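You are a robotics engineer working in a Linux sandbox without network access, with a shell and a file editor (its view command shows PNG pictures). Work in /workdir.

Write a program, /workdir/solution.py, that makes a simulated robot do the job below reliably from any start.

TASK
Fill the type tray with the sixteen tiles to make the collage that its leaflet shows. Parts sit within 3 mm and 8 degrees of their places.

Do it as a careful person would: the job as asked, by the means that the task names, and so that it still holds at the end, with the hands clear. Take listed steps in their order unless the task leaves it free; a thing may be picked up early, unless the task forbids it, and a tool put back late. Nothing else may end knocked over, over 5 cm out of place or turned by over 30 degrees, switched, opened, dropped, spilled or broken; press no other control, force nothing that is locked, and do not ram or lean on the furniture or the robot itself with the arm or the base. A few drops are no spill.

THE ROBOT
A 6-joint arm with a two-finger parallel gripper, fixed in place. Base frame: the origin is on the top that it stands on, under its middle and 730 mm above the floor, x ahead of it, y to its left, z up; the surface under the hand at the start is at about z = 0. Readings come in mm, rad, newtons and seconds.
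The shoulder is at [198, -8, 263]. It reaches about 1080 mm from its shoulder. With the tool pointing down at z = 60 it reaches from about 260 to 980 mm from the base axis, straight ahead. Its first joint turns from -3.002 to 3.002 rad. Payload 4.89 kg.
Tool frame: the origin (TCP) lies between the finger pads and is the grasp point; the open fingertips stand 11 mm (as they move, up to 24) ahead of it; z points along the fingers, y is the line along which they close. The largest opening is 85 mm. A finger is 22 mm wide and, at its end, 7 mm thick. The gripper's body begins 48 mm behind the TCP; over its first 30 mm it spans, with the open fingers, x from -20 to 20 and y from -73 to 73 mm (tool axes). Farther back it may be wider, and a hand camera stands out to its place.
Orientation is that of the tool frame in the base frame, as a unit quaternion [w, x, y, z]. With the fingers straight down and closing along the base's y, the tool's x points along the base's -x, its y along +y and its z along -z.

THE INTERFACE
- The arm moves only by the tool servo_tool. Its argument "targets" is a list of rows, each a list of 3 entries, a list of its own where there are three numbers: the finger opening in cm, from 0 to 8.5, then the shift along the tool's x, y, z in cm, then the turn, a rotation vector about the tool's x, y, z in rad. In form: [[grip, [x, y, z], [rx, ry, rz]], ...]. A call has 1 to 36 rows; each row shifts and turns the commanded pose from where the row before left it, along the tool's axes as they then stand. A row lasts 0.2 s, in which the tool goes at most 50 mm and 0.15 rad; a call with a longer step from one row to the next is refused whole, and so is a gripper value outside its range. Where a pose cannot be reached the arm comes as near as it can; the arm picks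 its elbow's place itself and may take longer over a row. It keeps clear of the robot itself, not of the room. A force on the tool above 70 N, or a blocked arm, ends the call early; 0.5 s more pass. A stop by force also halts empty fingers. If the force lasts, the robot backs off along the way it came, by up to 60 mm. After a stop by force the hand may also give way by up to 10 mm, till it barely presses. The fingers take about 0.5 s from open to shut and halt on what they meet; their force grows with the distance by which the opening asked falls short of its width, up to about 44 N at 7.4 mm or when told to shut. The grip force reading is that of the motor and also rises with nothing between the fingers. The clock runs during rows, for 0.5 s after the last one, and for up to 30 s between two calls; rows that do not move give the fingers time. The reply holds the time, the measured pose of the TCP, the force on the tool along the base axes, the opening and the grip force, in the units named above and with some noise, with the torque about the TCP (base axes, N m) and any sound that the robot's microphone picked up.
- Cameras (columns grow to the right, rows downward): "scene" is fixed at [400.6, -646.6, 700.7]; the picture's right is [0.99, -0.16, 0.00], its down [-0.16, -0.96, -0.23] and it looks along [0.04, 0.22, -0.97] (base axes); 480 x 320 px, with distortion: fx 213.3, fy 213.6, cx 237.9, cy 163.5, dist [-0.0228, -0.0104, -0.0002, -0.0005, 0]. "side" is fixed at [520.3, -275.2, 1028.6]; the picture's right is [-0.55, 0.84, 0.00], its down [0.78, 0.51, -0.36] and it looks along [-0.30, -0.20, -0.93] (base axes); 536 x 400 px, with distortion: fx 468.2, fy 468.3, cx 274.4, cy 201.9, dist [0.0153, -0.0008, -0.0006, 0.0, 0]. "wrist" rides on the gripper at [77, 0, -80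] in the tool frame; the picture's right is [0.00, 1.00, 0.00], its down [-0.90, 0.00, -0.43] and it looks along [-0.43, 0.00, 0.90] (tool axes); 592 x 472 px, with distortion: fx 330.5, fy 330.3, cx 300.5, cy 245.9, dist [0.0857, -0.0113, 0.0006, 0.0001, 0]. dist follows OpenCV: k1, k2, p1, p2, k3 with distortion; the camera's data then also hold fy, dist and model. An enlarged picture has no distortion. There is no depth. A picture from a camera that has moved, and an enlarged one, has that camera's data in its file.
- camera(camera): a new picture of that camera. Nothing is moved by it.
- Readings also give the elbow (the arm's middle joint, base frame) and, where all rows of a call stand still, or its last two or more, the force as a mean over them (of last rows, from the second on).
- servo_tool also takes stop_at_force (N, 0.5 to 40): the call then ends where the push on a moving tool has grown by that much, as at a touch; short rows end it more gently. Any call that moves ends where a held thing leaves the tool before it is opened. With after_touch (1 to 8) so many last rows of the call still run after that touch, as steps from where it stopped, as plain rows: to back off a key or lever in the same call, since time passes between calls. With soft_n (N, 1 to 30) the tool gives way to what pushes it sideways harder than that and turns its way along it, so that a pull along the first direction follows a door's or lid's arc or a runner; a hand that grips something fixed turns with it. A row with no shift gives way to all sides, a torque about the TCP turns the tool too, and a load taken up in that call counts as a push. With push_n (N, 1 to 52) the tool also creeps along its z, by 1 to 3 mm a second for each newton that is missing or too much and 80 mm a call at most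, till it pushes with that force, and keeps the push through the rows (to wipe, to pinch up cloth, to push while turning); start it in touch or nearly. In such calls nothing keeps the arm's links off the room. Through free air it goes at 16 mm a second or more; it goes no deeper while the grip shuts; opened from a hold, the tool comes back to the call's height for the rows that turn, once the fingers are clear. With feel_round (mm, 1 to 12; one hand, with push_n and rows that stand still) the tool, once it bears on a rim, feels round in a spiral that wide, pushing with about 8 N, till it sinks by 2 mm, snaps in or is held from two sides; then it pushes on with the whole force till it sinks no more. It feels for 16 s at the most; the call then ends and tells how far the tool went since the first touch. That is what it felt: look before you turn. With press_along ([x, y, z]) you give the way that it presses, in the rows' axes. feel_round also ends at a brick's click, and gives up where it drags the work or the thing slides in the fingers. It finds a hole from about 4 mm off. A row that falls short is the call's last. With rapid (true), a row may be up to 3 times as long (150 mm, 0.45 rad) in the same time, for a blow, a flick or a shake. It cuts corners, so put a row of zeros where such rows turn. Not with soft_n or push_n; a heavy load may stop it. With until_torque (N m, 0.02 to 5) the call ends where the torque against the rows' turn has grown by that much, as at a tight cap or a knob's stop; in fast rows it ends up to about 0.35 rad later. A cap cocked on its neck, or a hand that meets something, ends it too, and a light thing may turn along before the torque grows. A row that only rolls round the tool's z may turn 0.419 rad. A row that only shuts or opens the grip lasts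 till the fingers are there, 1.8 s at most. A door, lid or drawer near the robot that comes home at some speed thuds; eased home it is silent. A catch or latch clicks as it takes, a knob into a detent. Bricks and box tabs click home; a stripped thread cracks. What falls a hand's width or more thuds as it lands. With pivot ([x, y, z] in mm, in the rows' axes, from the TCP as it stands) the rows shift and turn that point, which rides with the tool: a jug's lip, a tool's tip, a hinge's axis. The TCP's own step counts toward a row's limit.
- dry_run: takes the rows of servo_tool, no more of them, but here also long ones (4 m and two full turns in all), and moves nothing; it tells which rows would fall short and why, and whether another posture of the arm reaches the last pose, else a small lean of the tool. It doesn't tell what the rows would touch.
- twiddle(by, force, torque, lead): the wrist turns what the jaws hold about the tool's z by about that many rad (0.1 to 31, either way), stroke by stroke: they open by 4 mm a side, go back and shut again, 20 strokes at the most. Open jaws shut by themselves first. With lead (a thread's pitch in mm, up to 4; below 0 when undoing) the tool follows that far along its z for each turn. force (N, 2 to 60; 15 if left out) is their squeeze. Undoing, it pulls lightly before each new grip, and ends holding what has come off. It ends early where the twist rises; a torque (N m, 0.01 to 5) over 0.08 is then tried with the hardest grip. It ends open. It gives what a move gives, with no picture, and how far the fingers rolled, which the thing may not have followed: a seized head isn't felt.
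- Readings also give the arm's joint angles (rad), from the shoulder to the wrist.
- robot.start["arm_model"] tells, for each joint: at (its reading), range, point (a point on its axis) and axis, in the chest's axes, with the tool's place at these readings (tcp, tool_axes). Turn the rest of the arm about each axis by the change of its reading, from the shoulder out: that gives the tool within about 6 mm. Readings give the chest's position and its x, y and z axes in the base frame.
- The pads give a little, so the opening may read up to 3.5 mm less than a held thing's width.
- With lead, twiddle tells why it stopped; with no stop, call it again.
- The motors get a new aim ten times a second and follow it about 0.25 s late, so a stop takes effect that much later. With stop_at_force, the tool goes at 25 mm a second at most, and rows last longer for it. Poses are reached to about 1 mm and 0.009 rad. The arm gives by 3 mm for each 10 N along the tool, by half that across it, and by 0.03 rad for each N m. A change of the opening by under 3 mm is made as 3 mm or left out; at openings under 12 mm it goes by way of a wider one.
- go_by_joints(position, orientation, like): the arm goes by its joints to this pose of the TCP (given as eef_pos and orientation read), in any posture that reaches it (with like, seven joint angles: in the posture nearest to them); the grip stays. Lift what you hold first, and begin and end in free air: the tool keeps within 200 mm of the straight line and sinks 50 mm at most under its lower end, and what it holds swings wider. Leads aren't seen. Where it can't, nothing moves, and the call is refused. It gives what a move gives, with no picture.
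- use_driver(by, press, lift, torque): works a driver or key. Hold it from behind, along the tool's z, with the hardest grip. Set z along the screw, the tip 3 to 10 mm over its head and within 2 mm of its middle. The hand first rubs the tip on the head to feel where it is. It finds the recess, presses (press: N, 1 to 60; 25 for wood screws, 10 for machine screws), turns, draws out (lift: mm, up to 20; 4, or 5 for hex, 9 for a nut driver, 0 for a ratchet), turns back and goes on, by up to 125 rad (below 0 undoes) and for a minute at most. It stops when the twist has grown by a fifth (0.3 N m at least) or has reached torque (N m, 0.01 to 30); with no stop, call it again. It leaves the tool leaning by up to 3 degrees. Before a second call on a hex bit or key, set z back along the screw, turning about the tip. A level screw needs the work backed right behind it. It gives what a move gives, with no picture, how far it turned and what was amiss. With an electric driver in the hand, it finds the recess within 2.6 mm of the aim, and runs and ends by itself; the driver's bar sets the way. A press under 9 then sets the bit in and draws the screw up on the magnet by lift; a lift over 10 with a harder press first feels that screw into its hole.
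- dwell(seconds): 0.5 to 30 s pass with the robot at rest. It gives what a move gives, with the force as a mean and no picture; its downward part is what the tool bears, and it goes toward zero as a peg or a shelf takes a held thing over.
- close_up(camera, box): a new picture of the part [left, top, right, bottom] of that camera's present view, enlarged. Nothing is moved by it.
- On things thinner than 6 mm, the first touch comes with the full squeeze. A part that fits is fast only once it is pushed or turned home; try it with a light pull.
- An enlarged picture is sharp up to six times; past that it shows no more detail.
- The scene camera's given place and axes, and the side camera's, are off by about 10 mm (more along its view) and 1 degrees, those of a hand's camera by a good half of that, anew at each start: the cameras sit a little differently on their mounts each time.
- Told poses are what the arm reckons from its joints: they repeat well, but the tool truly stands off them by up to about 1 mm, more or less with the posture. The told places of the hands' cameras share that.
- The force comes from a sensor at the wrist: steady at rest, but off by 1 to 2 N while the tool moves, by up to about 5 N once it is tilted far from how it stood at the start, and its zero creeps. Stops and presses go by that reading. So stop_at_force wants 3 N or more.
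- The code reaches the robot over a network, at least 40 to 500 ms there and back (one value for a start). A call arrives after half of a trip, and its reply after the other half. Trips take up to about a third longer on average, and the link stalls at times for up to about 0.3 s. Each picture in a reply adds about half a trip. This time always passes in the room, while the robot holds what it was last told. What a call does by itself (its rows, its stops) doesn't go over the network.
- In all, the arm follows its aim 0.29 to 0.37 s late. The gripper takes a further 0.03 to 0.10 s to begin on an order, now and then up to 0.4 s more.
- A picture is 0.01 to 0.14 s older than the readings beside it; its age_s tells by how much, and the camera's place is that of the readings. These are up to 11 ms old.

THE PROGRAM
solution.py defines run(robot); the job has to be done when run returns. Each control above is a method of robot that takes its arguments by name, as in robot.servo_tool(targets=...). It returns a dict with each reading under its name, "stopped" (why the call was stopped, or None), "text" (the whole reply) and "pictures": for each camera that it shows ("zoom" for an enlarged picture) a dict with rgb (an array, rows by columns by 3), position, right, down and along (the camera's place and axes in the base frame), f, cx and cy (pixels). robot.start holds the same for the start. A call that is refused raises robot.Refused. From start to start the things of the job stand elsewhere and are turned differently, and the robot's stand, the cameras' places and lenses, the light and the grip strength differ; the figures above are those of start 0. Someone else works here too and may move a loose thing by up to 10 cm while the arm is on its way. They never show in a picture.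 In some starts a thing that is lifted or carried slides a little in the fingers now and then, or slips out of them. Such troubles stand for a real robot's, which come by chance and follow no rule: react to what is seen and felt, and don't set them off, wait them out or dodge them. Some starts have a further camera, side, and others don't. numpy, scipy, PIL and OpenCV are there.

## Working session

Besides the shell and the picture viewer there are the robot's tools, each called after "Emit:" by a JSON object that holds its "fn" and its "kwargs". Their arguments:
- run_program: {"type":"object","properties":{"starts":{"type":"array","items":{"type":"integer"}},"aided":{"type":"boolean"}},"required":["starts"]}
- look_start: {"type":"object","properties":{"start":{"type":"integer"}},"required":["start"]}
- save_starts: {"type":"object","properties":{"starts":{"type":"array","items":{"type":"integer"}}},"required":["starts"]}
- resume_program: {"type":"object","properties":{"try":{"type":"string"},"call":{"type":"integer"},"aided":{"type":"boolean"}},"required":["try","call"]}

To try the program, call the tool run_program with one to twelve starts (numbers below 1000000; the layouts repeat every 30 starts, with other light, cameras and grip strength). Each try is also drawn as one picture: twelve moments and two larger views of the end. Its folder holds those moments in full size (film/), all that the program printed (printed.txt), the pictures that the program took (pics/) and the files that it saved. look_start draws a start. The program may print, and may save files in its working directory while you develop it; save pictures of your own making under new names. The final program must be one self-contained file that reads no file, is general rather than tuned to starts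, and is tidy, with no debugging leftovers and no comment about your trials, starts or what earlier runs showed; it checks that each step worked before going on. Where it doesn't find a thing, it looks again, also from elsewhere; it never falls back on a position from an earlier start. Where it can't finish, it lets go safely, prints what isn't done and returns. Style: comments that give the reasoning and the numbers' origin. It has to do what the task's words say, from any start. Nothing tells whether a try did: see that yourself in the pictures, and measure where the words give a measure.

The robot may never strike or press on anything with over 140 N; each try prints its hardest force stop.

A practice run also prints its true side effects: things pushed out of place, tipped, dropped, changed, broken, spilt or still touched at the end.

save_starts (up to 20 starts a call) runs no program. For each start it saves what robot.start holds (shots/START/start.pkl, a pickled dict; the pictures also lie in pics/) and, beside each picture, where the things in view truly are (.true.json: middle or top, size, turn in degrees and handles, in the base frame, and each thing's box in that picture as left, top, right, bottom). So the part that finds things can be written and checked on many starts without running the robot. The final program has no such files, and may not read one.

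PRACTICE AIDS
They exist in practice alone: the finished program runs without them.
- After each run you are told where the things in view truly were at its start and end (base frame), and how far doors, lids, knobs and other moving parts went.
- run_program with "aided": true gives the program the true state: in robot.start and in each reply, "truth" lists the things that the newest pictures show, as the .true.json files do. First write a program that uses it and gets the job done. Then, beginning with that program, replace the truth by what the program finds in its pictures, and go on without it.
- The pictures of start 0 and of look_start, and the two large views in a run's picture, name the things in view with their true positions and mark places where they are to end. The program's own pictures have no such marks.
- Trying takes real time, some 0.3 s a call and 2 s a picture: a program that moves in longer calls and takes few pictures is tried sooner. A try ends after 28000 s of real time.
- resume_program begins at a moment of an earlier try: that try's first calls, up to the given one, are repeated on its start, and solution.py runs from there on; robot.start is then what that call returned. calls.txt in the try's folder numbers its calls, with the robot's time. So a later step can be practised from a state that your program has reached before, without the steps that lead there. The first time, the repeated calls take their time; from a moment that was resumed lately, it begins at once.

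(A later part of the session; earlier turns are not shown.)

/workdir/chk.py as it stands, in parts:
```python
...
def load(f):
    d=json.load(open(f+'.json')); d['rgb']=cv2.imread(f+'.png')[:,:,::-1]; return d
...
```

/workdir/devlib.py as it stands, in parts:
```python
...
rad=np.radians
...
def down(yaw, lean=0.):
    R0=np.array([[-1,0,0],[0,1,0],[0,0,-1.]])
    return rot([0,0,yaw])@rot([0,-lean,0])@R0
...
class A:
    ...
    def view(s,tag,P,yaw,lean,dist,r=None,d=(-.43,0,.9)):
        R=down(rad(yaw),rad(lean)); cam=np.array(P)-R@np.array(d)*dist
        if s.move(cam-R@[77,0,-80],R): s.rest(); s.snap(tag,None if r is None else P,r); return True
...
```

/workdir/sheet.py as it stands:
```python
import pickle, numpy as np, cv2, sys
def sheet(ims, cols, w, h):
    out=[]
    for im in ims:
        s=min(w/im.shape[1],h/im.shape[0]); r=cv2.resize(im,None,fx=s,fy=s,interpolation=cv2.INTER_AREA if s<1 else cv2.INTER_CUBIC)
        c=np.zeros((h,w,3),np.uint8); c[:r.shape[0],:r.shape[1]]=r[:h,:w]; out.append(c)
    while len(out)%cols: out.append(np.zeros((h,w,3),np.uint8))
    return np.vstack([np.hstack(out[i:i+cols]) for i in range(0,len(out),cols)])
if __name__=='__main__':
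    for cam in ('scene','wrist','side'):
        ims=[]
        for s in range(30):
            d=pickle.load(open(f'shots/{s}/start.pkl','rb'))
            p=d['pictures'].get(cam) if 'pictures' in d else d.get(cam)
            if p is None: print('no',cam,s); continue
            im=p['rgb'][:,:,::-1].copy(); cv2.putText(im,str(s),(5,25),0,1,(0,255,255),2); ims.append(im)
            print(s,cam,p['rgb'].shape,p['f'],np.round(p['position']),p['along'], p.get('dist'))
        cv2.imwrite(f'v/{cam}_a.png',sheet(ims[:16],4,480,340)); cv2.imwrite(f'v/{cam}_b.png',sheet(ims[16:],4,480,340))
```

```bash
mkdir -p /workdir/src; cd /workdir/src; cat > 10_models.py <<'E'
"""Fill the type tray with its sixteen tiles, as the leaflet shows them.

The tiles lie flush in pockets with half a millimetre of play a side, so each is
held by its ornament and lined up by sight:

1. The fixed cameras tell roughly where the work board is. The hand camera is then
   calibrated on the tray, and surveys the board, the leaflet and the tiles.
2. Tile by tile, in the leaflet's order, the hand looks closely, grips, measures
   tile and pocket from one spot above the tray, lowers the tile by feel, lets go
   and looks whether it sits.
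3. A tile that lies on its side, or cannot be reached in a way that also suits its
   pocket, is first stood upright on a free spot. One that is gone is sought anew.

Lengths are in mm and angles in rad. A pose is a 4 x 4 matrix.
"""
import itertools

import cv2
import numpy as np
from numpy.linalg import inv, norm
from scipy.optimize import least_squares
from scipy.spatial import ConvexHull
from scipy.spatial.transform import Rotation

# ---------------------------------------------------------------------- geometry

X, Y, Z = np.eye(3)
DEG = np.pi / 180


def turn(vector):
    """The rotation matrix of a rotation vector."""
    return cv2.Rodrigues(np.asarray(vector, float))[0]


def turn_vector(matrix):
    """The rotation vector of a rotation matrix or of a pose."""
    return Rotation.from_matrix(matrix[:3, :3]).as_rotvec()


def pose_of(place=(0, 0, 0), axes=np.eye(3)):
    pose = np.eye(4)
    pose[:3, :3], pose[:3, 3] = axes, place
    return pose


def spun(vector):
    """The pose that only turns, by a rotation vector."""
    return pose_of(axes=turn(vector))


def nudge(six):
    """The pose of a shift and a rotation vector, given as six numbers."""
    return pose_of(six[:3], turn(six[3:]))


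def shifted(pose, by):
    """A pose moved along the base axes."""
    return pose_of(by) @ pose


def apply(pose, points):
    return points @ pose[:3, :3].T + pose[:3, 3]


def unit(vectors):
    return vectors / (norm(vectors, axis=-1, keepdims=True) + 1e-12)


def gap(a, b):
    """The distance and the angle between two poses."""
    return norm(a[:3, 3] - b[:3, 3]), norm(turn_vector(inv(a) @ b))


def tilt(pose):
    """How far a pose's z stands off the vertical."""
    return np.arccos(np.clip(pose[2, 2], -1, 1))


def grid(*ranges):
    return np.stack(np.meshgrid(*ranges, indexing="ij"), -1).reshape(-1, len(ranges)).astype(float)


def box(width, depth, low, high):
    """The corners of a box that is centred on the z axis."""
    return grid((-width / 2, width / 2), (-depth / 2, depth / 2), (low, high))


def polar(radius, angle):
    return radius * np.cos(angle), radius * np.sin(angle)


def prism(outline, low, high):
    return np.array([(x, y, z) for x, y in outline for z in (low, high)])


def lathe(*profile):
    """Points on a body of revolution about z, from pairs of radius and height."""
    return np.array([(*polar(r, a * DEG), z) for r, z in profile for a in range(0, 360, 12)])


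# ------------------------------------------------------------ the things of the job

# Colours as log(red / green), log(blue / green) and log brightness, each less that
# of the white work board. Measured like this they don't depend on light or camera.
COLOURS = {
    "board": (0.0, 0.0, -0.1), "table": (-0.16, -0.105, -0.55), "tray": (0.22, -0.19, -0.9),
    "teal": (-0.67, -0.03, -0.7), "cream": (0.04, -0.115, -0.2), "red": (0.86, -0.06, -1.0),
    "blue": (-0.29, 0.37, -0.85), "black": (-0.02, -0.01, -1.5), "pink": (0.27, 0.0, -0.3),
    "yellow": (0.21, -0.72, -0.45), "green": (-0.16, -0.28, -0.55), "brass": (0.23, -0.77, -0.9),
    "wood": (0.2, -0.35, -0.5), "ivory": (0.03, -0.075, -0.15), "steel": (-0.02, -0.02, -0.4),
    "copper": (0.54, -0.5, -0.8), "azure": (-0.43, 0.48, -0.75),
}
BACKGROUND = ("board", "table", "tray")

# The leaflet's steps 2 to 4: the rows from the back of the tray to its handle, each
# with its depth and its tiles from left to right with their pockets' widths.
COLLAGE = (
    (44, (("teal cog", 44), ("cream cork", 30), ("red domino", 58), ("blue thimble", 30),
          ("black star", 44))),
    (32, (("pink knob", 32), ("yellow bobbin", 50), ("black finial", 32), ("green reel", 32),
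          ("cream die", 24), ("teal nut", 32))),
    (40, (("blue domino", 56), ("red thimble", 28), ("cream cog", 40), ("yellow knob", 28),
          ("pink bobbin", 54))),
)
ORNAMENT_COLOURS = {
    "teal cog": "brass", "cream cog": "copper", "blue thimble": "steel", "red thimble": "brass",
    "pink knob": "ivory", "yellow knob": "azure",
}

# Sizes of the things themselves, measured in enlarged pictures and by touch. The
# tray's frame lies in the middle of its rim, with x to the right and y away from the
# handle; a tile's frame lies in the middle of its underside, turned as in the leaflet.
TRAY_SIZE = (250, 152)
TRAY_HEIGHT, TRAY_FRAME, DIVIDER, POCKET_DEPTH = 25, 14, 4, 10
TILE_THICKNESS, TILE_PLAY, EDGE_RADIUS = 12, 1.0, 0.4
BOARD_SIZE, BOARD_TOP = (738, 327), 12
RIM = BOARD_TOP + TRAY_HEIGHT
LEAFLET_SIZE, LEAFLET_LEAN, LEAFLET_STAND = (420, 297), 17.5 * DEG, 195


def ornament(name):
    """An ornament's convex parts as (points, colour), the directions in which the
    jaws can close on it (degrees from the tile's x) and the fingertips' height."""
    kind, own, top = name.split()[1], ORNAMENT_COLOURS.get(name), TILE_THICKNESS
    any_way, square = range(0, 180, 15), (0, 90)
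    if kind == "cog":  # held by the hub, above the teeth
        return [(lathe((13, top), (13, 16)), own),
                (lathe((7, 16), (7, 27.3), (6.3, 28)), own)], any_way, 18.5
    if kind == "cork":
        return [(lathe((7.9, top), (9.5, 32.5)), "wood")], any_way, 16
    if kind == "domino":
        return [(box(39.6, 19.6, top, 26), "ivory")], (90,), 15
    if kind == "thimble":
        return [(lathe((9.5, top), (9.5, 14.5)), own),
                (lathe((9, 14.5), (7.7, 30), (6, 33)), own)], any_way, 16.5
    if kind == "star":  # one pad on a point, the other on the two points opposite
        arms = [((0, 0), polar(6.6, a - 36 * DEG), polar(12.4, a), polar(6.6, a + 36 * DEG))
                for a in np.arange(90, 450, 72) * DEG]
        return [(prism(arm, top, 27), "brass") for arm in arms], range(18, 180, 36), 15
    if kind == "knob":
        return [(lathe((7.5, top), (5, 19)), own),
                (lathe((5, 19), (11.5, 20.5), (11.5, 27.7), (9, 32)), own)], any_way, 16
    if kind == "bobbin":  # lies along x
        spool = (((8.75, -17), (8.75, -13.5), "wood"), ((8.3, -13.5), (8.3, 13.5), "azure"),
                 ((8.75, 13.5), (8.75, 17), "wood"))
        return [(lathe(a, b)[:, [2, 0, 1]] + 21.6 * Z, c) for a, b, c in spool], (90,), 15
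    if kind == "finial":
        return [(lathe((8.8, top), (8.8, 21.5), (5, 24.5)), "brass"),
                (lathe((5, 24.5), (8, 29.5), (6, 34.4), (0.5, 39)), "brass")], any_way, 15
    if kind == "reel":
        return [(lathe((10, top), (10, 15)), "wood"), (lathe((9.3, 15), (9.3, 31.5)), "red"),
                (lathe((10, 31.5), (10, 34.5)), "wood")], any_way, 16
    if kind == "die":
        return [(box(16.6, 16.6, top, 29.3), "red")], square, 15
    hexagon = [polar(11.55, a * DEG) for a in range(30, 390, 60)]
    return [(prism(hexagon, top, 27), "copper")], (0, 60, 120), 15


class Tile:
    """A tile's shape, its seat in the tray and what is known of its whereabouts."""

    def __init__(self, name, pocket):
        x, y, width, depth = pocket
        self.name, self.pocket = name, pocket
        self.size = np.array([width - TILE_PLAY, depth - TILE_PLAY, TILE_THICKNESS])
        self.seat = pose_of((x, y, -POCKET_DEPTH))
        parts, self.jaw_angles, self.tip_height = ornament(name)
        self.parts = [(box(*self.size[:2], 0, TILE_THICKNESS), name.split()[0])] + parts
        self.points = np.vstack([points for points, _ in self.parts])
        self.height = self.points[:, 2].max()
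        self.middle = Z * self.height * 0.4
        self.radius = norm(self.points - self.middle, axis=1).max()
        # In how many ways the base fits its pocket, and how many of them look like
        # the leaflet: the star must point away from the handle, the nut's corners too.
        self.fits = 4 if width == depth else 2
        self.symmetry = {"star": 1, "nut": 2}.get(name.split()[1], self.fits)
        self.pose = None
        self.seated = False

    def alike(self):
        """The turns about its own z that leave the tile looking the same."""
        return [spun(Z * 2 * np.pi * k / self.symmetry) for k in range(self.symmetry)]

    def centre(self, pose=None):
        return apply(self.pose if pose is None else pose, self.middle)


def make_tiles():
    """The tiles in the order of the leaflet's parts lists: row by row, right to left."""
    tiles, back = [], TRAY_SIZE[1] / 2 - TRAY_FRAME
    for depth, row in COLLAGE:
        right = TRAY_SIZE[0] / 2 - TRAY_FRAME
        for name, width in reversed(row):
            tiles.append(Tile(name, (right - width / 2, back - depth / 2, width, depth)))
            right -= width + DIVIDER
        back -= depth + DIVIDER
    return tiles


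# ---------------------------------------------------------------------- the hand

# The hand camera as it is told in the tool's frame; its true place is calibrated.
TOLD_MOUNT = pose_of((77, 0, -80), np.array([Y, -unit(np.array([0.903, 0, 0.43])),
                                             unit(np.array([-0.43, 0, 0.903]))]).T)
WIDE_OPEN = 85


def tip_reach(opening):
    """How far the fingertips stand ahead of the TCP: 11 mm open, 24 mm shut."""
    return 24.2 - 13.4 * (opening / WIDE_OPEN) ** 2.35


def finger_boxes(opening):
    """The fingers as boxes (lowest and highest corner) in the tool's frame: the thin
    end, the thicker shank and the knuckle, as the hand camera shows them."""
    tip, inner = tip_reach(opening), opening / 2
    one = (((-11, inner, tip - 10), (11, inner + 7, tip)),
           ((-11, inner, tip - 42), (11, inner + 12.5, tip - 10)),
           ((-19, inner, -48), (19, min(inner + 38, 73), tip - 42)))
    other = [((x0, -y1, z0), (x1, -y0, z1)) for (x0, y0, z0), (x1, y1, z1) in one]
    return np.array([*one, *other])


def skin(low, high, spacing):
    """Points all over the faces of a box."""
    points = grid(*(np.linspace(a, b, int((b - a) / spacing) + 2) for a, b in zip(low, high)))
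    return points[(np.isclose(points, low) | np.isclose(points, high)).any(axis=1)]


# The gripper's body, the wrist behind it, and the camera with its bracket. The
# camera's box is 10 mm larger than the camera, as its place varies by that much.
HAND_BODY = np.vstack([skin((-20, -62, -78), (20, 62, -48), 18),
                       lathe(*((42, z) for z in range(-190, -77, 28)))[::2],
                       skin((40, -30, -125), (108, 30, -60), 18)])


def hand_points(opening):
    """Points on the whole hand, in the tool's frame."""
    fingers = [skin(low, high, 4 if high[2] > -12 else 12) for low, high in finger_boxes(opening)]
    return np.vstack([*fingers, HAND_BODY])


E
cat > 20_vision.py <<'E'
# ---------------------------------------------------------------------- pictures


def log_colour(rgb):
    logs = np.log(rgb.astype(np.float32) + 4)
    red, green, blue = logs[..., 0], logs[..., 1], logs[..., 2]
    return np.stack([red - green, blue - green, (red + green + blue) / 3], -1)


def sample(image, pixels):
    """An image's values at these pixels (an array of rows of pairs); 0 outside it."""
    pixels = np.clip(pixels, -99, 9999).astype(np.float32)
    return cv2.remap(image, pixels[..., 0], pixels[..., 1], cv2.INTER_LINEAR)


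def paint(image, pixels, value):
    """Fill the convex hull of these pixels, which are kept to a sixteenth."""
    corners = np.round(np.clip(pixels, -4000, 4000) * 16).astype(np.int32)
    cv2.fillConvexPoly(image, cv2.convexHull(corners), value, shift=4)


class View:
    """A picture together with its camera's pose and lens."""

    def __init__(self, picture, pose=None, white=None):
        self.rgb = picture["rgb"]
        self.shape = self.rgb.shape[:2]
        axes = np.array([picture["right"], picture["down"], picture["along"]]).T
        self.pose = pose_of(picture["position"], axes) if pose is None else pose
        self.focus = np.array([picture["f"], picture.get("fy", picture["f"])])
        self.centre = np.array([picture["cx"], picture["cy"]]) - 0.5  # told from the pixels' edge
        self.lens = np.array(picture.get("dist", np.zeros(5)), float)
        self.white = white
        self.open = np.ones(self.shape, np.uint8)  # where nothing known is in the way
        # The square root evens out the grain between dark and bright things.
        self.tones = cv2.GaussianBlur(np.sqrt(self.rgb.astype(np.float32) + 8), (0, 0), 0.7)
        self.colours = log_colour(cv2.resize(cv2.blur(self.rgb, (2, 2), anchor=(0, 0)), None,
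                                             fx=0.5, fy=0.5, interpolation=cv2.INTER_NEAREST))
        self.known = {}

    @property
    def eye(self):
        return self.pose[:3, 3]

    def project(self, points):
        """The pixels of points in the base frame; far outside if they are not ahead."""
        local = (points - self.eye) @ self.pose[:3, :3]
        depth = np.maximum(local[..., 2], 1)
        x, y = np.clip(local[..., 0] / depth, -2, 2), np.clip(local[..., 1] / depth, -2, 2)
        k1, k2, p1, p2, _ = self.lens
        r2 = np.minimum(x * x + y * y, 2.5)
        radial = 1 + r2 * (k1 + r2 * k2)
        bent = np.stack([x * radial + 2 * p1 * x * y + p2 * (r2 + 2 * x * x),
                         y * radial + 2 * p2 * x * y + p1 * (r2 + 2 * y * y)], -1)
        return bent * self.focus + self.centre

    def on_level(self, pixel, height):
        """The point at this height that a pixel of an enlarged picture shows."""
        ray = self.pose[:3, :3] @ np.append((pixel - self.centre) / self.focus, 1)
        return self.eye + ray * (height - self.eye[2]) / ray[2]

    def scale(self, point):
        """Pixels to the millimetre at a point."""
        return self.focus[0] / max((point - self.eye) @ self.pose[:3, 2], 1)

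    def sees(self, points):
        return sample(self.open, self.project(points)[None])[0] > 0

    def cover(self, points, margin=0.0):
        """Mark a convex thing as being in the way, with a margin round it."""
        mask = np.zeros(self.shape, np.uint8)
        paint(mask, self.project(points), 1)
        size = 2 * int(margin * self.scale(points.mean(axis=0))) + 1
        self.open[cv2.dilate(mask, np.ones((size, size), np.uint8)) > 0] = 0

    def likeness(self, colour):
        """How well each pixel matches a colour, from 0 to 1, at half the resolution.

        Shade changes the brightness a lot and the hue hardly; sheen pales a colour
        to half its strength. Dark pixels are noisier.
        """
        if colour not in self.known:
            hue, level = np.array(COLOURS[colour][:2], np.float32), COLOURS[colour][2]
            seen = self.colours - self.white.astype(np.float32)
            strength = float(norm(hue))
            palest = 0.45 if strength > 0.25 else 0.8
            share = np.clip(seen[..., :2] @ hue / (strength ** 2 + 1e-6), palest, 1.2)
            spread = 0.02 + 0.08 * strength + 1.0 * np.exp(-self.colours[..., 2])
            off = ((seen[..., :2] - share[..., None] * hue) ** 2).sum(-1) / spread ** 2
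            bright = seen[..., 2] - level
            off += (np.maximum(bright - 0.35, 0) / 0.2) ** 2 * (colour in ("black", "tray"))
            off += (np.minimum(bright + 0.7, 0) / 0.25) ** 2 * (colour != "black")
            self.known[colour] = np.exp(-off / 2).astype(np.float16)
        return self.known[colour].astype(np.float32)

    def evidence(self, colour):
        """1 where only this colour matches, 0 where the background does too, else -1."""
        rivals = np.max([self.likeness(c) for c in BACKGROUND if c != colour], axis=0)
        votes = self.likeness(colour) * (2 - rivals) - 1
        return votes * self.open[::2, ::2][:votes.shape[0], :votes.shape[1]]

    def votes(self, colour, pixels):
        return sample(self.evidence(colour), (pixels - 0.5) / 2)


# ------------------------------------------------------- fitting shapes to pictures


class Edges:
    """Points on a thing's edges, in its own frame.

    Each has the edge's direction, a direction that points out of the thing, the
    colour just inside (None along a crease) and a weight.
    """

    def __init__(self):
        self.rows = []

    def add_line(self, start, end, outward, colour, weight=1.0, spacing=2.0, margin=0.0):
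        length = norm(end - start)
        along = (end - start) / (length + 1e-9)
        count = max(1, round((length - 2 * margin) / spacing))
        for k in range(count):
            point = start + along * (margin + (length - 2 * margin) * (k + 0.5) / count)
            self.rows.append((point, along, outward, colour, weight * min(1, length / spacing)))

    def add_rectangle(self, x, y, width, depth, colour, outward=1, spacing=4.0):
        for out, along, reach, length in ((X, Y, width, depth), (-X, Y, width, depth),
                                          (Y, X, depth, width), (-Y, X, depth, width)):
            middle = np.array([x, y, 0]) + out * reach / 2
            self.add_line(middle - along * length / 2, middle + along * length / 2,
                          out * outward, colour, spacing=spacing, margin=2)

    def keep(self, test):
        """Keep the points for which test(points, outward directions) holds."""
        if self.rows:
            points, _, outward, _, _ = self.arrays()
            self.rows = list(itertools.compress(self.rows, test(points, outward)))
        return self

    def arrays(self):
        return [np.array(column) for column in zip(*self.rows)]


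def find_edges(view, pose, edges, reach, by_colour):
    """Seek each edge point within `reach` across its edge, in one picture.

    by_colour finds where the inner colour ends, which is sure but rough; else the
    steepest change is taken, to a fraction of a pixel. Returns the points, the normals
    of the planes through the eye and the edges found, the weights, and which were found.
    """
    points, along, outward, colours, weights = edges.arrays()
    points, along, outward = apply(pose, points), along @ pose[:3, :3].T, outward @ pose[:3, :3].T
    across = unit(np.cross(along, points - view.eye))
    across *= np.sign((across * outward).sum(1, keepdims=True) + 1e-9)
    pixel = 1 / view.scale(points.mean(axis=0))
    reach = max(reach, 2 * pixel)
    step = max(pixel / 2, reach / 14)
    offsets = np.arange(-int(reach / step) - 3, int(reach / step) + 4) * step
    lines = points[:, None] + across[:, None] * offsets[:, None]
    pixels = view.project(lines)
    seen = (sample(view.open, pixels[:, [0, len(offsets) // 2, -1]]) > 0).all(axis=1)
    if by_colour:
        strength = np.zeros(pixels.shape[:2], np.float32)
        for colour in set(colours) - {None}:
            votes = view.votes(colour, pixels[colours == colour])
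            votes -= votes.mean(axis=1, keepdims=True)
            strength[colours == colour] = (votes.cumsum(axis=1) - votes / 2) / len(offsets)
        strength, least = strength[:, 1:-1], 0.06
    else:
        side = (view.project(points + along * max(pixel * 1.5, 0.3)) - view.project(points))[:, None]
        tones = sum(sample(view.tones, pixels + side * k) for k in (-1, -0.5, 0, 0.5, 1)) / 5
        strength, least = norm(tones[:, 2:] - tones[:, :-2], axis=2), 0.12
    offsets = offsets[1:-1]
    best = (strength * np.exp(-0.5 * (offsets / reach) ** 2))[:, 1:-1].argmax(axis=1) + 1
    before, peak, after = (strength[np.arange(len(best)), best + k] for k in (-1, 0, 1))
    found = seen & (peak > least) & (peak >= before) & (peak >= after)
    offset = offsets[best] + step * np.clip(
        (before - after) / (2 * (before - 2 * peak + after) - 1e-9), -1, 1)
    normals = unit(np.cross(along, points + across * offset[:, None] - view.eye))
    return points, normals, weights * seen, found


def align(view, pose, outline, stages, stiffness=None):
    """Move a pose until the thing's edges lie on those in the picture.

    outline(view, pose) gives the Edges; stages lists (reach, by_colour); stiffness
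    ties the six degrees of freedom, along the thing's axes, to the first pose.
    Returns the pose and the share of the visible edges that were found in place.
    """
    first, support = pose, 0.0
    stiffness = np.array([0.01] * 3 + [3] * 3 if stiffness is None else stiffness, float)
    for reach, by_colour in stages:
        edges = outline(view, pose)
        if len(edges.rows) < 12:
            return pose, 0.0
        points, normals, weights, found = find_edges(view, pose, edges, reach, by_colour)
        own = apply(inv(pose), points)
        pixel = 1 / view.scale(points.mean(axis=0))
        for tolerance in np.maximum(reach * np.array([0.6, 0.4, 0.25, 0.15]), 0.6 * pixel):
            misses = ((apply(pose, own) - view.eye) * normals).sum(axis=1)
            local = normals @ pose[:3, :3]
            slopes = np.hstack([local, np.cross(own, local)])
            trust = weights * found / (1 + (misses / tolerance) ** 2) ** 2
            drift = np.append((inv(first) @ pose)[:3, 3], turn_vector(inv(first) @ pose))
            pose = pose @ nudge(-np.linalg.solve(
                slopes.T * trust @ slopes + np.diag(stiffness),
                slopes.T @ (trust * misses) + stiffness * drift))
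        misses = ((apply(pose, own) - view.eye) * normals).sum(axis=1)
        in_place = found & (np.abs(misses) < max(0.35, 0.8 * pixel))
        support = (weights * in_place).sum() / max(weights.sum(), 15)
    return pose, support


# ------------------------------------------------------------------ seeing a tile


def back_to_front(tile, eye):
    """The tile's parts in painting order for an eye given in the tile's frame. They
    are stacked along z, or lie side by side at one height."""
    middles = [(points.min(axis=0) + points.max(axis=0)) / 2 for points, _ in tile.parts]
    return sorted(range(len(middles)), reverse=True,
                  key=lambda k: (round(abs(middles[k][2] - eye[2])), norm(middles[k] - eye)))


def draw_tile(tile, view, pose, zoom):
    """A small picture of the tile, `zoom` times the view's scale, that holds each
    part's number (-1 off the tile); and the view's pixel at its top left corner."""
    pixels = view.project(apply(pose, tile.points))
    corner = pixels.min(axis=0) - 4 / zoom
    width, height = ((pixels.max(axis=0) - corner) * zoom + 5).astype(int)
    labels = np.full((height, width), -1, np.int16)
    parts = np.split((pixels - corner) * zoom, np.cumsum([len(p) for p, _ in tile.parts]))
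    for k in back_to_front(tile, apply(inv(pose), view.eye)):
        paint(labels, parts[k], k)
    return labels, corner


def tile_edges(tile, view, pose):
    """The outlines of a tile's parts and the creases of its base that the view sees."""
    eye = apply(inv(pose), view.eye)
    zoom = 4 / view.scale(tile.centre(pose))
    labels, corner = draw_tile(tile, view, pose, zoom)
    order = back_to_front(tile, eye)
    rank = np.append(np.argsort(order), -1)
    names = np.array([colour for _, colour in tile.parts] + [""])

    def label_at(points):
        spots = np.round((view.project(apply(pose, points)) - corner) * zoom).astype(int)
        return labels[tuple(np.clip(spots[:, ::-1], 0, np.array(labels.shape) - 1).T)]

    found = Edges()
    for k, (points, colour) in enumerate(tile.parts):
        edges = Edges()
        if k == 0:
            add_base_edges(edges, tile, eye)
        else:
            hull = cv2.convexHull(view.project(apply(pose, points)).astype(np.float32),
                                  returnPoints=False)[:, 0]
            for a, b in zip(points[hull], points[np.roll(hull, -1)]):
                out = unit(np.cross(b - a, eye - a))
                edges.add_line(a, b, out * np.sign(out @ (a - points.mean(axis=0))), colour, 0.3)

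        def visible(spots, outward):
            beyond = label_at(spots + outward * 0.8)
            return (label_at(spots - outward * 0.6) == k) & (
                (beyond == k) | (rank[beyond] < rank[k]) & (names[beyond] != colour))

        found.rows += edges.keep(visible).rows
    return found


def add_base_edges(edges, tile, eye):
    """The twelve edges of the base are rounded: an outline lies where the line of
    sight touches the rounding, a crease half way round it."""
    middle, half = Z * TILE_THICKNESS / 2, tile.size / 2 - EDGE_RADIUS
    for axis, sign_a, sign_b in itertools.product(range(3), (-1, 1), (-1, 1)):
        along, a, b = np.roll(np.eye(3), -axis, axis=0) * [[1], [sign_a], [sign_b]]
        spot = middle + (a + b) * half
        sight = unit(eye - spot)
        facing = sorted([sight @ a, sight @ b])
        if facing[1] < 0 or 0 < facing[0] < 0.12:  # hidden, or too near an outline to tell
            continue
        out = unit(a + b) if facing[0] > 0 else unit(np.cross(along, sight))
        out = out * np.sign(out @ (a + b))
        spot = spot + out * EDGE_RADIUS
        edges.add_line(spot - along * half, spot + along * half, out,
                       None if facing[0] > 0 else tile.parts[0][1], margin=0.7)


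def colour_match(tile, view, pose):
    """How well the colours agree, from 0 to 1, on the base and on the ornament."""
    zoom = 2 / view.scale(tile.centre(pose))
    labels, corner = draw_tile(tile, view, pose, zoom)
    rows, columns = np.indices(labels.shape)
    pixels = np.dstack([columns, rows]) / zoom + corner
    seen = sample(view.open, pixels) > 0
    match = np.zeros(labels.shape)
    for k, (_, colour) in enumerate(tile.parts):
        match += (labels == k) * sample(view.likeness(colour), (pixels - 0.5) / 2)
    # A part that is hardly seen counts as half a match.
    return [(match[part & seen].sum() + 20) / ((part & seen).sum() + 40)
            for part in (labels == 0, labels > 0)]


class Sighting:
    """A tile's pose as fitted to a picture, and how much it can be believed."""

    def __init__(self, tile, view, pose, stages, stiffness=None):
        self.pose, self.support = align(view, pose, lambda *at: tile_edges(tile, *at),
                                        stages, stiffness)
        self.shown = view.sees(apply(self.pose, tile.points)).mean()
        self.match = colour_match(tile, view, self.pose)
        self.quality = self.support * np.sqrt(self.match[0] * min(1.0, self.match[1] + 0.25))


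ROUGH = ((6, True), (4, True), (2.5, True), (1.5, False), (1, False))
FINE = ((1.5, False), (0.8, False), (0.5, False))


def attitudes(tile):
    """The ways a tile can lie, 15 degrees apart: upright, aslant on an edge or
    another thing, on a side or tipped onto its ornament, and upside down."""
    spins = [turn(Z * a * DEG) for a in range(0, 360 // tile.fits, 15)]
    leans = [turn(np.append(polar(24 * DEG, a * DEG), 0)) for a in range(0, 360, 60)]
    upright = [lean @ spin for lean in [np.eye(3), *leans] for spin in spins]
    fallen = [turn(Z * heading * DEG) @ turn(X * angle * DEG) @ turn(Z * side * DEG)
              for heading in range(0, 360, 15) for angle in (65, 95, 118)
              for side in range(0, 360 // tile.fits, 90)]
    return upright + fallen + [spin @ turn(X * np.pi) for spin in spins]


def match_tile(tile, view, centre, spread, options):
    """Slide the tile's picture, in each of these attitudes, over the view's colour
    evidence within `spread` of a centre. Returns the poses found, best first."""
    zoom = 0.7 / view.scale(centre)  # 0.7 pixels to the mm resolve the narrowest rims
    half = int((1.25 * tile.radius + spread) * 0.7) + 6
    origin = view.project(centre) - half / zoom
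    rows, columns = np.indices((2 * half, 2 * half))
    pixels = np.dstack([columns, rows]) / zoom + origin
    names = np.array([colour for _, colour in tile.parts] + [""])
    blur = max(0.3, 0.2 / zoom)
    votes = {colour: sample(cv2.GaussianBlur(view.evidence(colour), (0, 0), blur), (pixels - 0.5) / 2)
             for colour in names[:-1]}
    found = []
    for axes in options:
        pose = pose_of(centre - axes @ tile.middle, axes)
        labels, corner = draw_tile(tile, view, pose, zoom)
        if max(labels.shape) >= 2 * half:
            continue
        scores = sum(cv2.matchTemplate(image, (names[labels] == colour).astype(np.float32),
                                       cv2.TM_CCORR) for colour, image in votes.items())
        _, score, _, spot = cv2.minMaxLoc(scores)
        pixel = view.project(centre) + origin + np.array(spot) / zoom - corner
        found.append((score, shifted(pose, view.on_level(pixel, centre[2]) - centre)))
    return [pose for _, pose in sorted(found, key=lambda pair: -pair[0])]


def seek_tile(tile, view, centre, spread, options=None, tries=5):
    """The best Sighting of a tile near a centre, in any of these attitudes."""
    unlike = []
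    for pose in match_tile(tile, view, centre, spread, options or attitudes(tile)):
        if all(gap(pose @ spin, other)[1] > 28 * DEG for other in unlike for spin in tile.alike()):
            unlike.append(pose)
            if len(unlike) == tries:
                break
    best = max((Sighting(tile, view, pose, ROUGH) for pose in unlike), key=lambda s: s.quality)
    # The base alone doesn't tell which way a star or a nut points.
    ways = [best.pose @ spun(Z * 2 * np.pi * k / tile.fits) for k in range(tile.fits // tile.symmetry)]
    return max((Sighting(tile, view, pose, FINE) for pose in ways), key=lambda s: s.quality)


def likely_spots(tile, view, count=2):
    """Where a view shows the most of a tile's base colour next to its ornament's."""
    size = view.scale(view.on_level(np.array(view.shape[::-1]) / 2, 30)) / 2

    def amount(colours, window):
        votes = np.max([view.evidence(colour) for colour in colours], axis=0)
        votes = cv2.erode(np.clip(votes + 0.3, 0, 1) * (votes != 0), np.ones((2, 2), np.uint8))
        return cv2.GaussianBlur(votes, (0, 0), window * size)

    base = amount([tile.parts[0][1]], 12)
    score = np.minimum(base, 0.3) * (amount({c for _, c in tile.parts[1:]}, 9) + 0.08) + base * 0.01
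    spots = []
    for _ in range(count):
        _, _, _, spot = cv2.minMaxLoc(score)
        if base[spot[::-1]] > 0.05:
            spots.append((score[spot[::-1]], view.on_level(np.array(spot) * 2.0, 26)))
        cv2.circle(score, spot, int(32 * size), 0, -1)
    return spots


E
cd ..; cat > t_seek.py <<'E'
import pickle,time,sys
exec(open('src/10_models.py').read()+open('src/20_vision.py').read())
from sheet import sheet
np.set_printoptions(precision=2,suppress=True,linewidth=170)
L=pickle.load(open('runs/007_start0/log.pkl','rb')); res=pickle.load(open('poses0.pkl','rb'))
T={t.name:t for t in make_tiles()}; mount=TOLD_MOUNT@nudge(np.array([-8.28,-1.355,8.2,-.007,-.004,-.004]))
for l in L:
    if 'tile' not in l['tag']: continue
    t=T[l['tag'][:-5]]; q=l['read']['orientation']; tool=pose_of(l['read']['eef_pos'],Rotation.from_quat([*q[1:],q[0]]).as_matrix())
    v=View(l['pic'],tool@mount,np.array([0,-.04,5.19])); W=res[l['tag']]; t0=time.time()
    s=seek_tile(t,v,t.centre(W)+[6,-5,0],20); g=min((gap(W@a,s.pose) for a in t.alike()),key=lambda x:x[1])
    print(t.name.ljust(14),f'{time.time()-t0:.1f}s q={s.quality:.2f} sup={s.support:.2f}',np.array(s.match),s.pose[:3,3],f'd={g[0]:.1f} a={g[1]/DEG:.1f} tilt={tilt(s.pose)/DEG:.1f}')
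E
python3 t_seek.py
```

```text
teal cog       0.6s q=0.81 sup=0.84 [0.93 0.79] [ 257.63 -622.56   11.44] d=0.3 a=0.9 tilt=0.5
teal cog       0.5s q=0.78 sup=0.88 [0.94 0.6 ] [ 257.76 -622.91   11.53] d=0.6 a=0.5 tilt=0.7
teal cog       0.5s q=0.42 sup=0.54 [0.73 0.57] [ 257.37 -620.58   13.32] d=2.4 a=0.8 tilt=0.3
teal cog       0.4s q=0.58 sup=0.65 [0.92 0.61] [ 257.99 -622.99   11.66] d=0.8 a=1.2 tilt=1.5
cream cork     0.3s q=0.96 sup=0.99 [0.94 0.97] [ 115.22 -429.75    0.55] d=1.1 a=0.2 tilt=0.3
cream cork     0.3s q=0.78 sup=0.85 [0.84 0.93] [ 115.03 -430.13    0.63] d=1.0 a=0.6 tilt=0.7
red domino     0.4s q=0.91 sup=0.94 [0.94 0.84] [ 328.53 -770.62   11.4 ] d=1.7 a=0.2 tilt=0.4
red domino     0.4s q=0.70 sup=0.82 [0.93 0.52] [ 328.87 -770.46   11.38] d=1.9 a=0.3 tilt=0.4
red domino     0.3s q=0.61 sup=0.70 [0.93 0.56] [ 329.01 -771.42   11.43] d=2.2 a=0.7 tilt=1.1
red domino     0.3s q=0.44 sup=0.55 [0.92 0.45] [ 326.64 -769.15   13.56] d=4.0 a=0.8 tilt=0.3
blue thimble   0.4s q=0.57 sup=0.71 [0.91 0.46] [ 187.88 -825.     10.26] d=4.4 a=0.8 tilt=24.3
blue thimble   0.4s q=0.49 sup=0.62 [0.91 0.43] [ 187.94 -823.05   10.69] d=6.4 a=2.7 tilt=23.5
blue thimble   0.4s q=0.44 sup=0.54 [0.92 0.47] [ 188.15 -824.76   10.16] d=4.6 a=0.9 tilt=24.0
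black star     0.4s q=0.68 sup=0.83 [0.76 0.64] [ 435.93 -790.89   11.  ] d=1.7 a=1.1 tilt=1.1
black star     0.4s q=0.65 sup=0.71 [0.83 0.75] [ 436.03 -791.47   11.56] d=2.0 a=0.1 tilt=0.1
black star     0.4s q=0.44 sup=0.49 [0.82 0.75] [ 433.94 -789.2    13.61] d=4.6 a=89.5 tilt=0.4
pink knob      0.3s q=0.91 sup=0.95 [0.92 0.88] [ 468.52 -719.34   11.66] d=0.6 a=0.5 tilt=0.1
pink knob      0.3s q=0.74 sup=0.81 [0.9  0.68] [ 468.12 -719.41   12.19] d=0.8 a=0.3 tilt=0.4
pink knob      0.3s q=0.69 sup=0.75 [0.9  0.69] [ 468.67 -719.11   12.08] d=0.8 a=0.4 tilt=0.1
pink knob      0.3s q=0.62 sup=0.66 [0.9  0.71] [ 466.57 -718.91   12.82] d=2.5 a=1.2 tilt=1.0
yellow bobbin  0.5s q=0.88 sup=0.91 [0.95 0.88] [ 321.89 -244.57   11.93] d=0.5 a=0.1 tilt=0.3
yellow bobbin  0.5s q=0.86 sup=0.88 [0.94 0.88] [ 322.1  -245.08   11.59] d=0.7 a=0.2 tilt=0.3
black finial   0.3s q=0.76 sup=0.90 [0.71 0.79] [264.56 -54.12  -0.71] d=5.2 a=3.1 tilt=2.8
black finial   0.3s q=0.11 sup=0.24 [0.27 0.51] [318.47 -74.99  20.97] d=59.8 a=93.9 tilt=93.6
green reel     0.3s q=0.85 sup=0.88 [0.92 0.91] [ 347.52 -154.34   12.11] d=0.7 a=0.8 tilt=0.2
green reel     0.4s q=0.72 sup=0.74 [0.94 0.8 ] [ 347.84 -154.98   12.04] d=0.2 a=0.5 tilt=0.3
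cream die      0.3s q=0.65 sup=0.91 [0.84 0.36] [ 448.2  -482.77   11.74] d=1.3 a=0.2 tilt=0.5
cream die      0.2s q=0.83 sup=0.88 [0.89 0.76] [ 448.33 -482.81   11.68] d=1.2 a=0.3 tilt=0.5
cream die      0.3s q=0.71 sup=0.74 [0.92 0.75] [ 448.66 -484.29   10.46] d=0.9 a=1.1 tilt=0.6
cream die      0.3s q=0.69 sup=0.74 [0.92 0.71] [ 446.98 -482.21   11.27] d=2.4 a=4.7 tilt=4.4
teal nut       0.2s q=0.92 sup=0.96 [0.91 0.74] [ 294.97 -177.76   11.94] d=1.1 a=0.3 tilt=0.2
teal nut       0.2s q=0.71 sup=0.80 [0.91 0.62] [ 295.75 -177.78   12.19] d=1.7 a=3.2 tilt=3.3
teal nut       0.2s q=0.54 sup=0.62 [0.88 0.61] [ 295.12 -177.35   12.22] d=1.5 a=89.4 tilt=0.9
blue domino    0.4s q=0.00 sup=0.00 [0.35 0.21] [ 204.2  -258.96   23.58] d=69.4 a=120.8 tilt=95.0
blue domino    0.4s q=0.71 sup=0.77 [0.84 0.87] [ 150.07 -304.54   11.66] d=2.4 a=1.1 tilt=1.1
blue domino    0.3s q=0.39 sup=0.56 [0.88 0.29] [ 148.77 -305.64    9.64] d=4.8 a=3.0 tilt=2.7
red thimble    0.3s q=0.78 sup=0.86 [0.93 0.65] [ 397.71 -669.65   11.51] d=3.9 a=0.6 tilt=0.2
red thimble    0.3s q=0.81 sup=0.84 [0.93 0.78] [ 397.7  -669.61   11.31] d=3.8 a=0.4 tilt=0.4
red thimble    0.3s q=0.57 sup=0.61 [0.9  0.69] [ 397.06 -664.86   14.61] d=9.0 a=0.7 tilt=0.9
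red thimble    0.3s q=0.57 sup=0.59 [0.92 0.76] [ 400.4  -671.01    9.93] d=0.6 a=3.0 tilt=2.6
cream cog      0.3s q=0.87 sup=0.91 [0.9  0.82] [  98.15 -494.86    0.47] d=0.5 a=0.3 tilt=0.3
cream cog      0.3s q=0.73 sup=0.84 [0.79 0.7 ] [  98.   -495.18    0.42] d=0.2 a=0.2 tilt=0.3
yellow knob    0.3s q=0.84 sup=0.95 [0.93 0.59] [ 393.67 -266.51   12.2 ] d=0.5 a=0.2 tilt=0.0
yellow knob    0.3s q=0.84 sup=0.90 [0.92 0.69] [ 394.21 -266.73   11.85] d=0.4 a=0.2 tilt=0.3
pink bobbin    0.5s q=0.84 sup=0.88 [0.9  0.85] [ 448.22 -351.41   11.92] d=1.5 a=0.3 tilt=0.5
pink bobbin    0.5s q=0.81 sup=0.85 [0.91 0.81] [ 448.28 -351.75   12.2 ] d=1.5 a=0.3 tilt=0.3
pink bobbin    0.5s q=0.61 sup=0.68 [0.86 0.71] [ 450.07 -352.75   10.93] d=1.3 a=0.7 tilt=0.8
```

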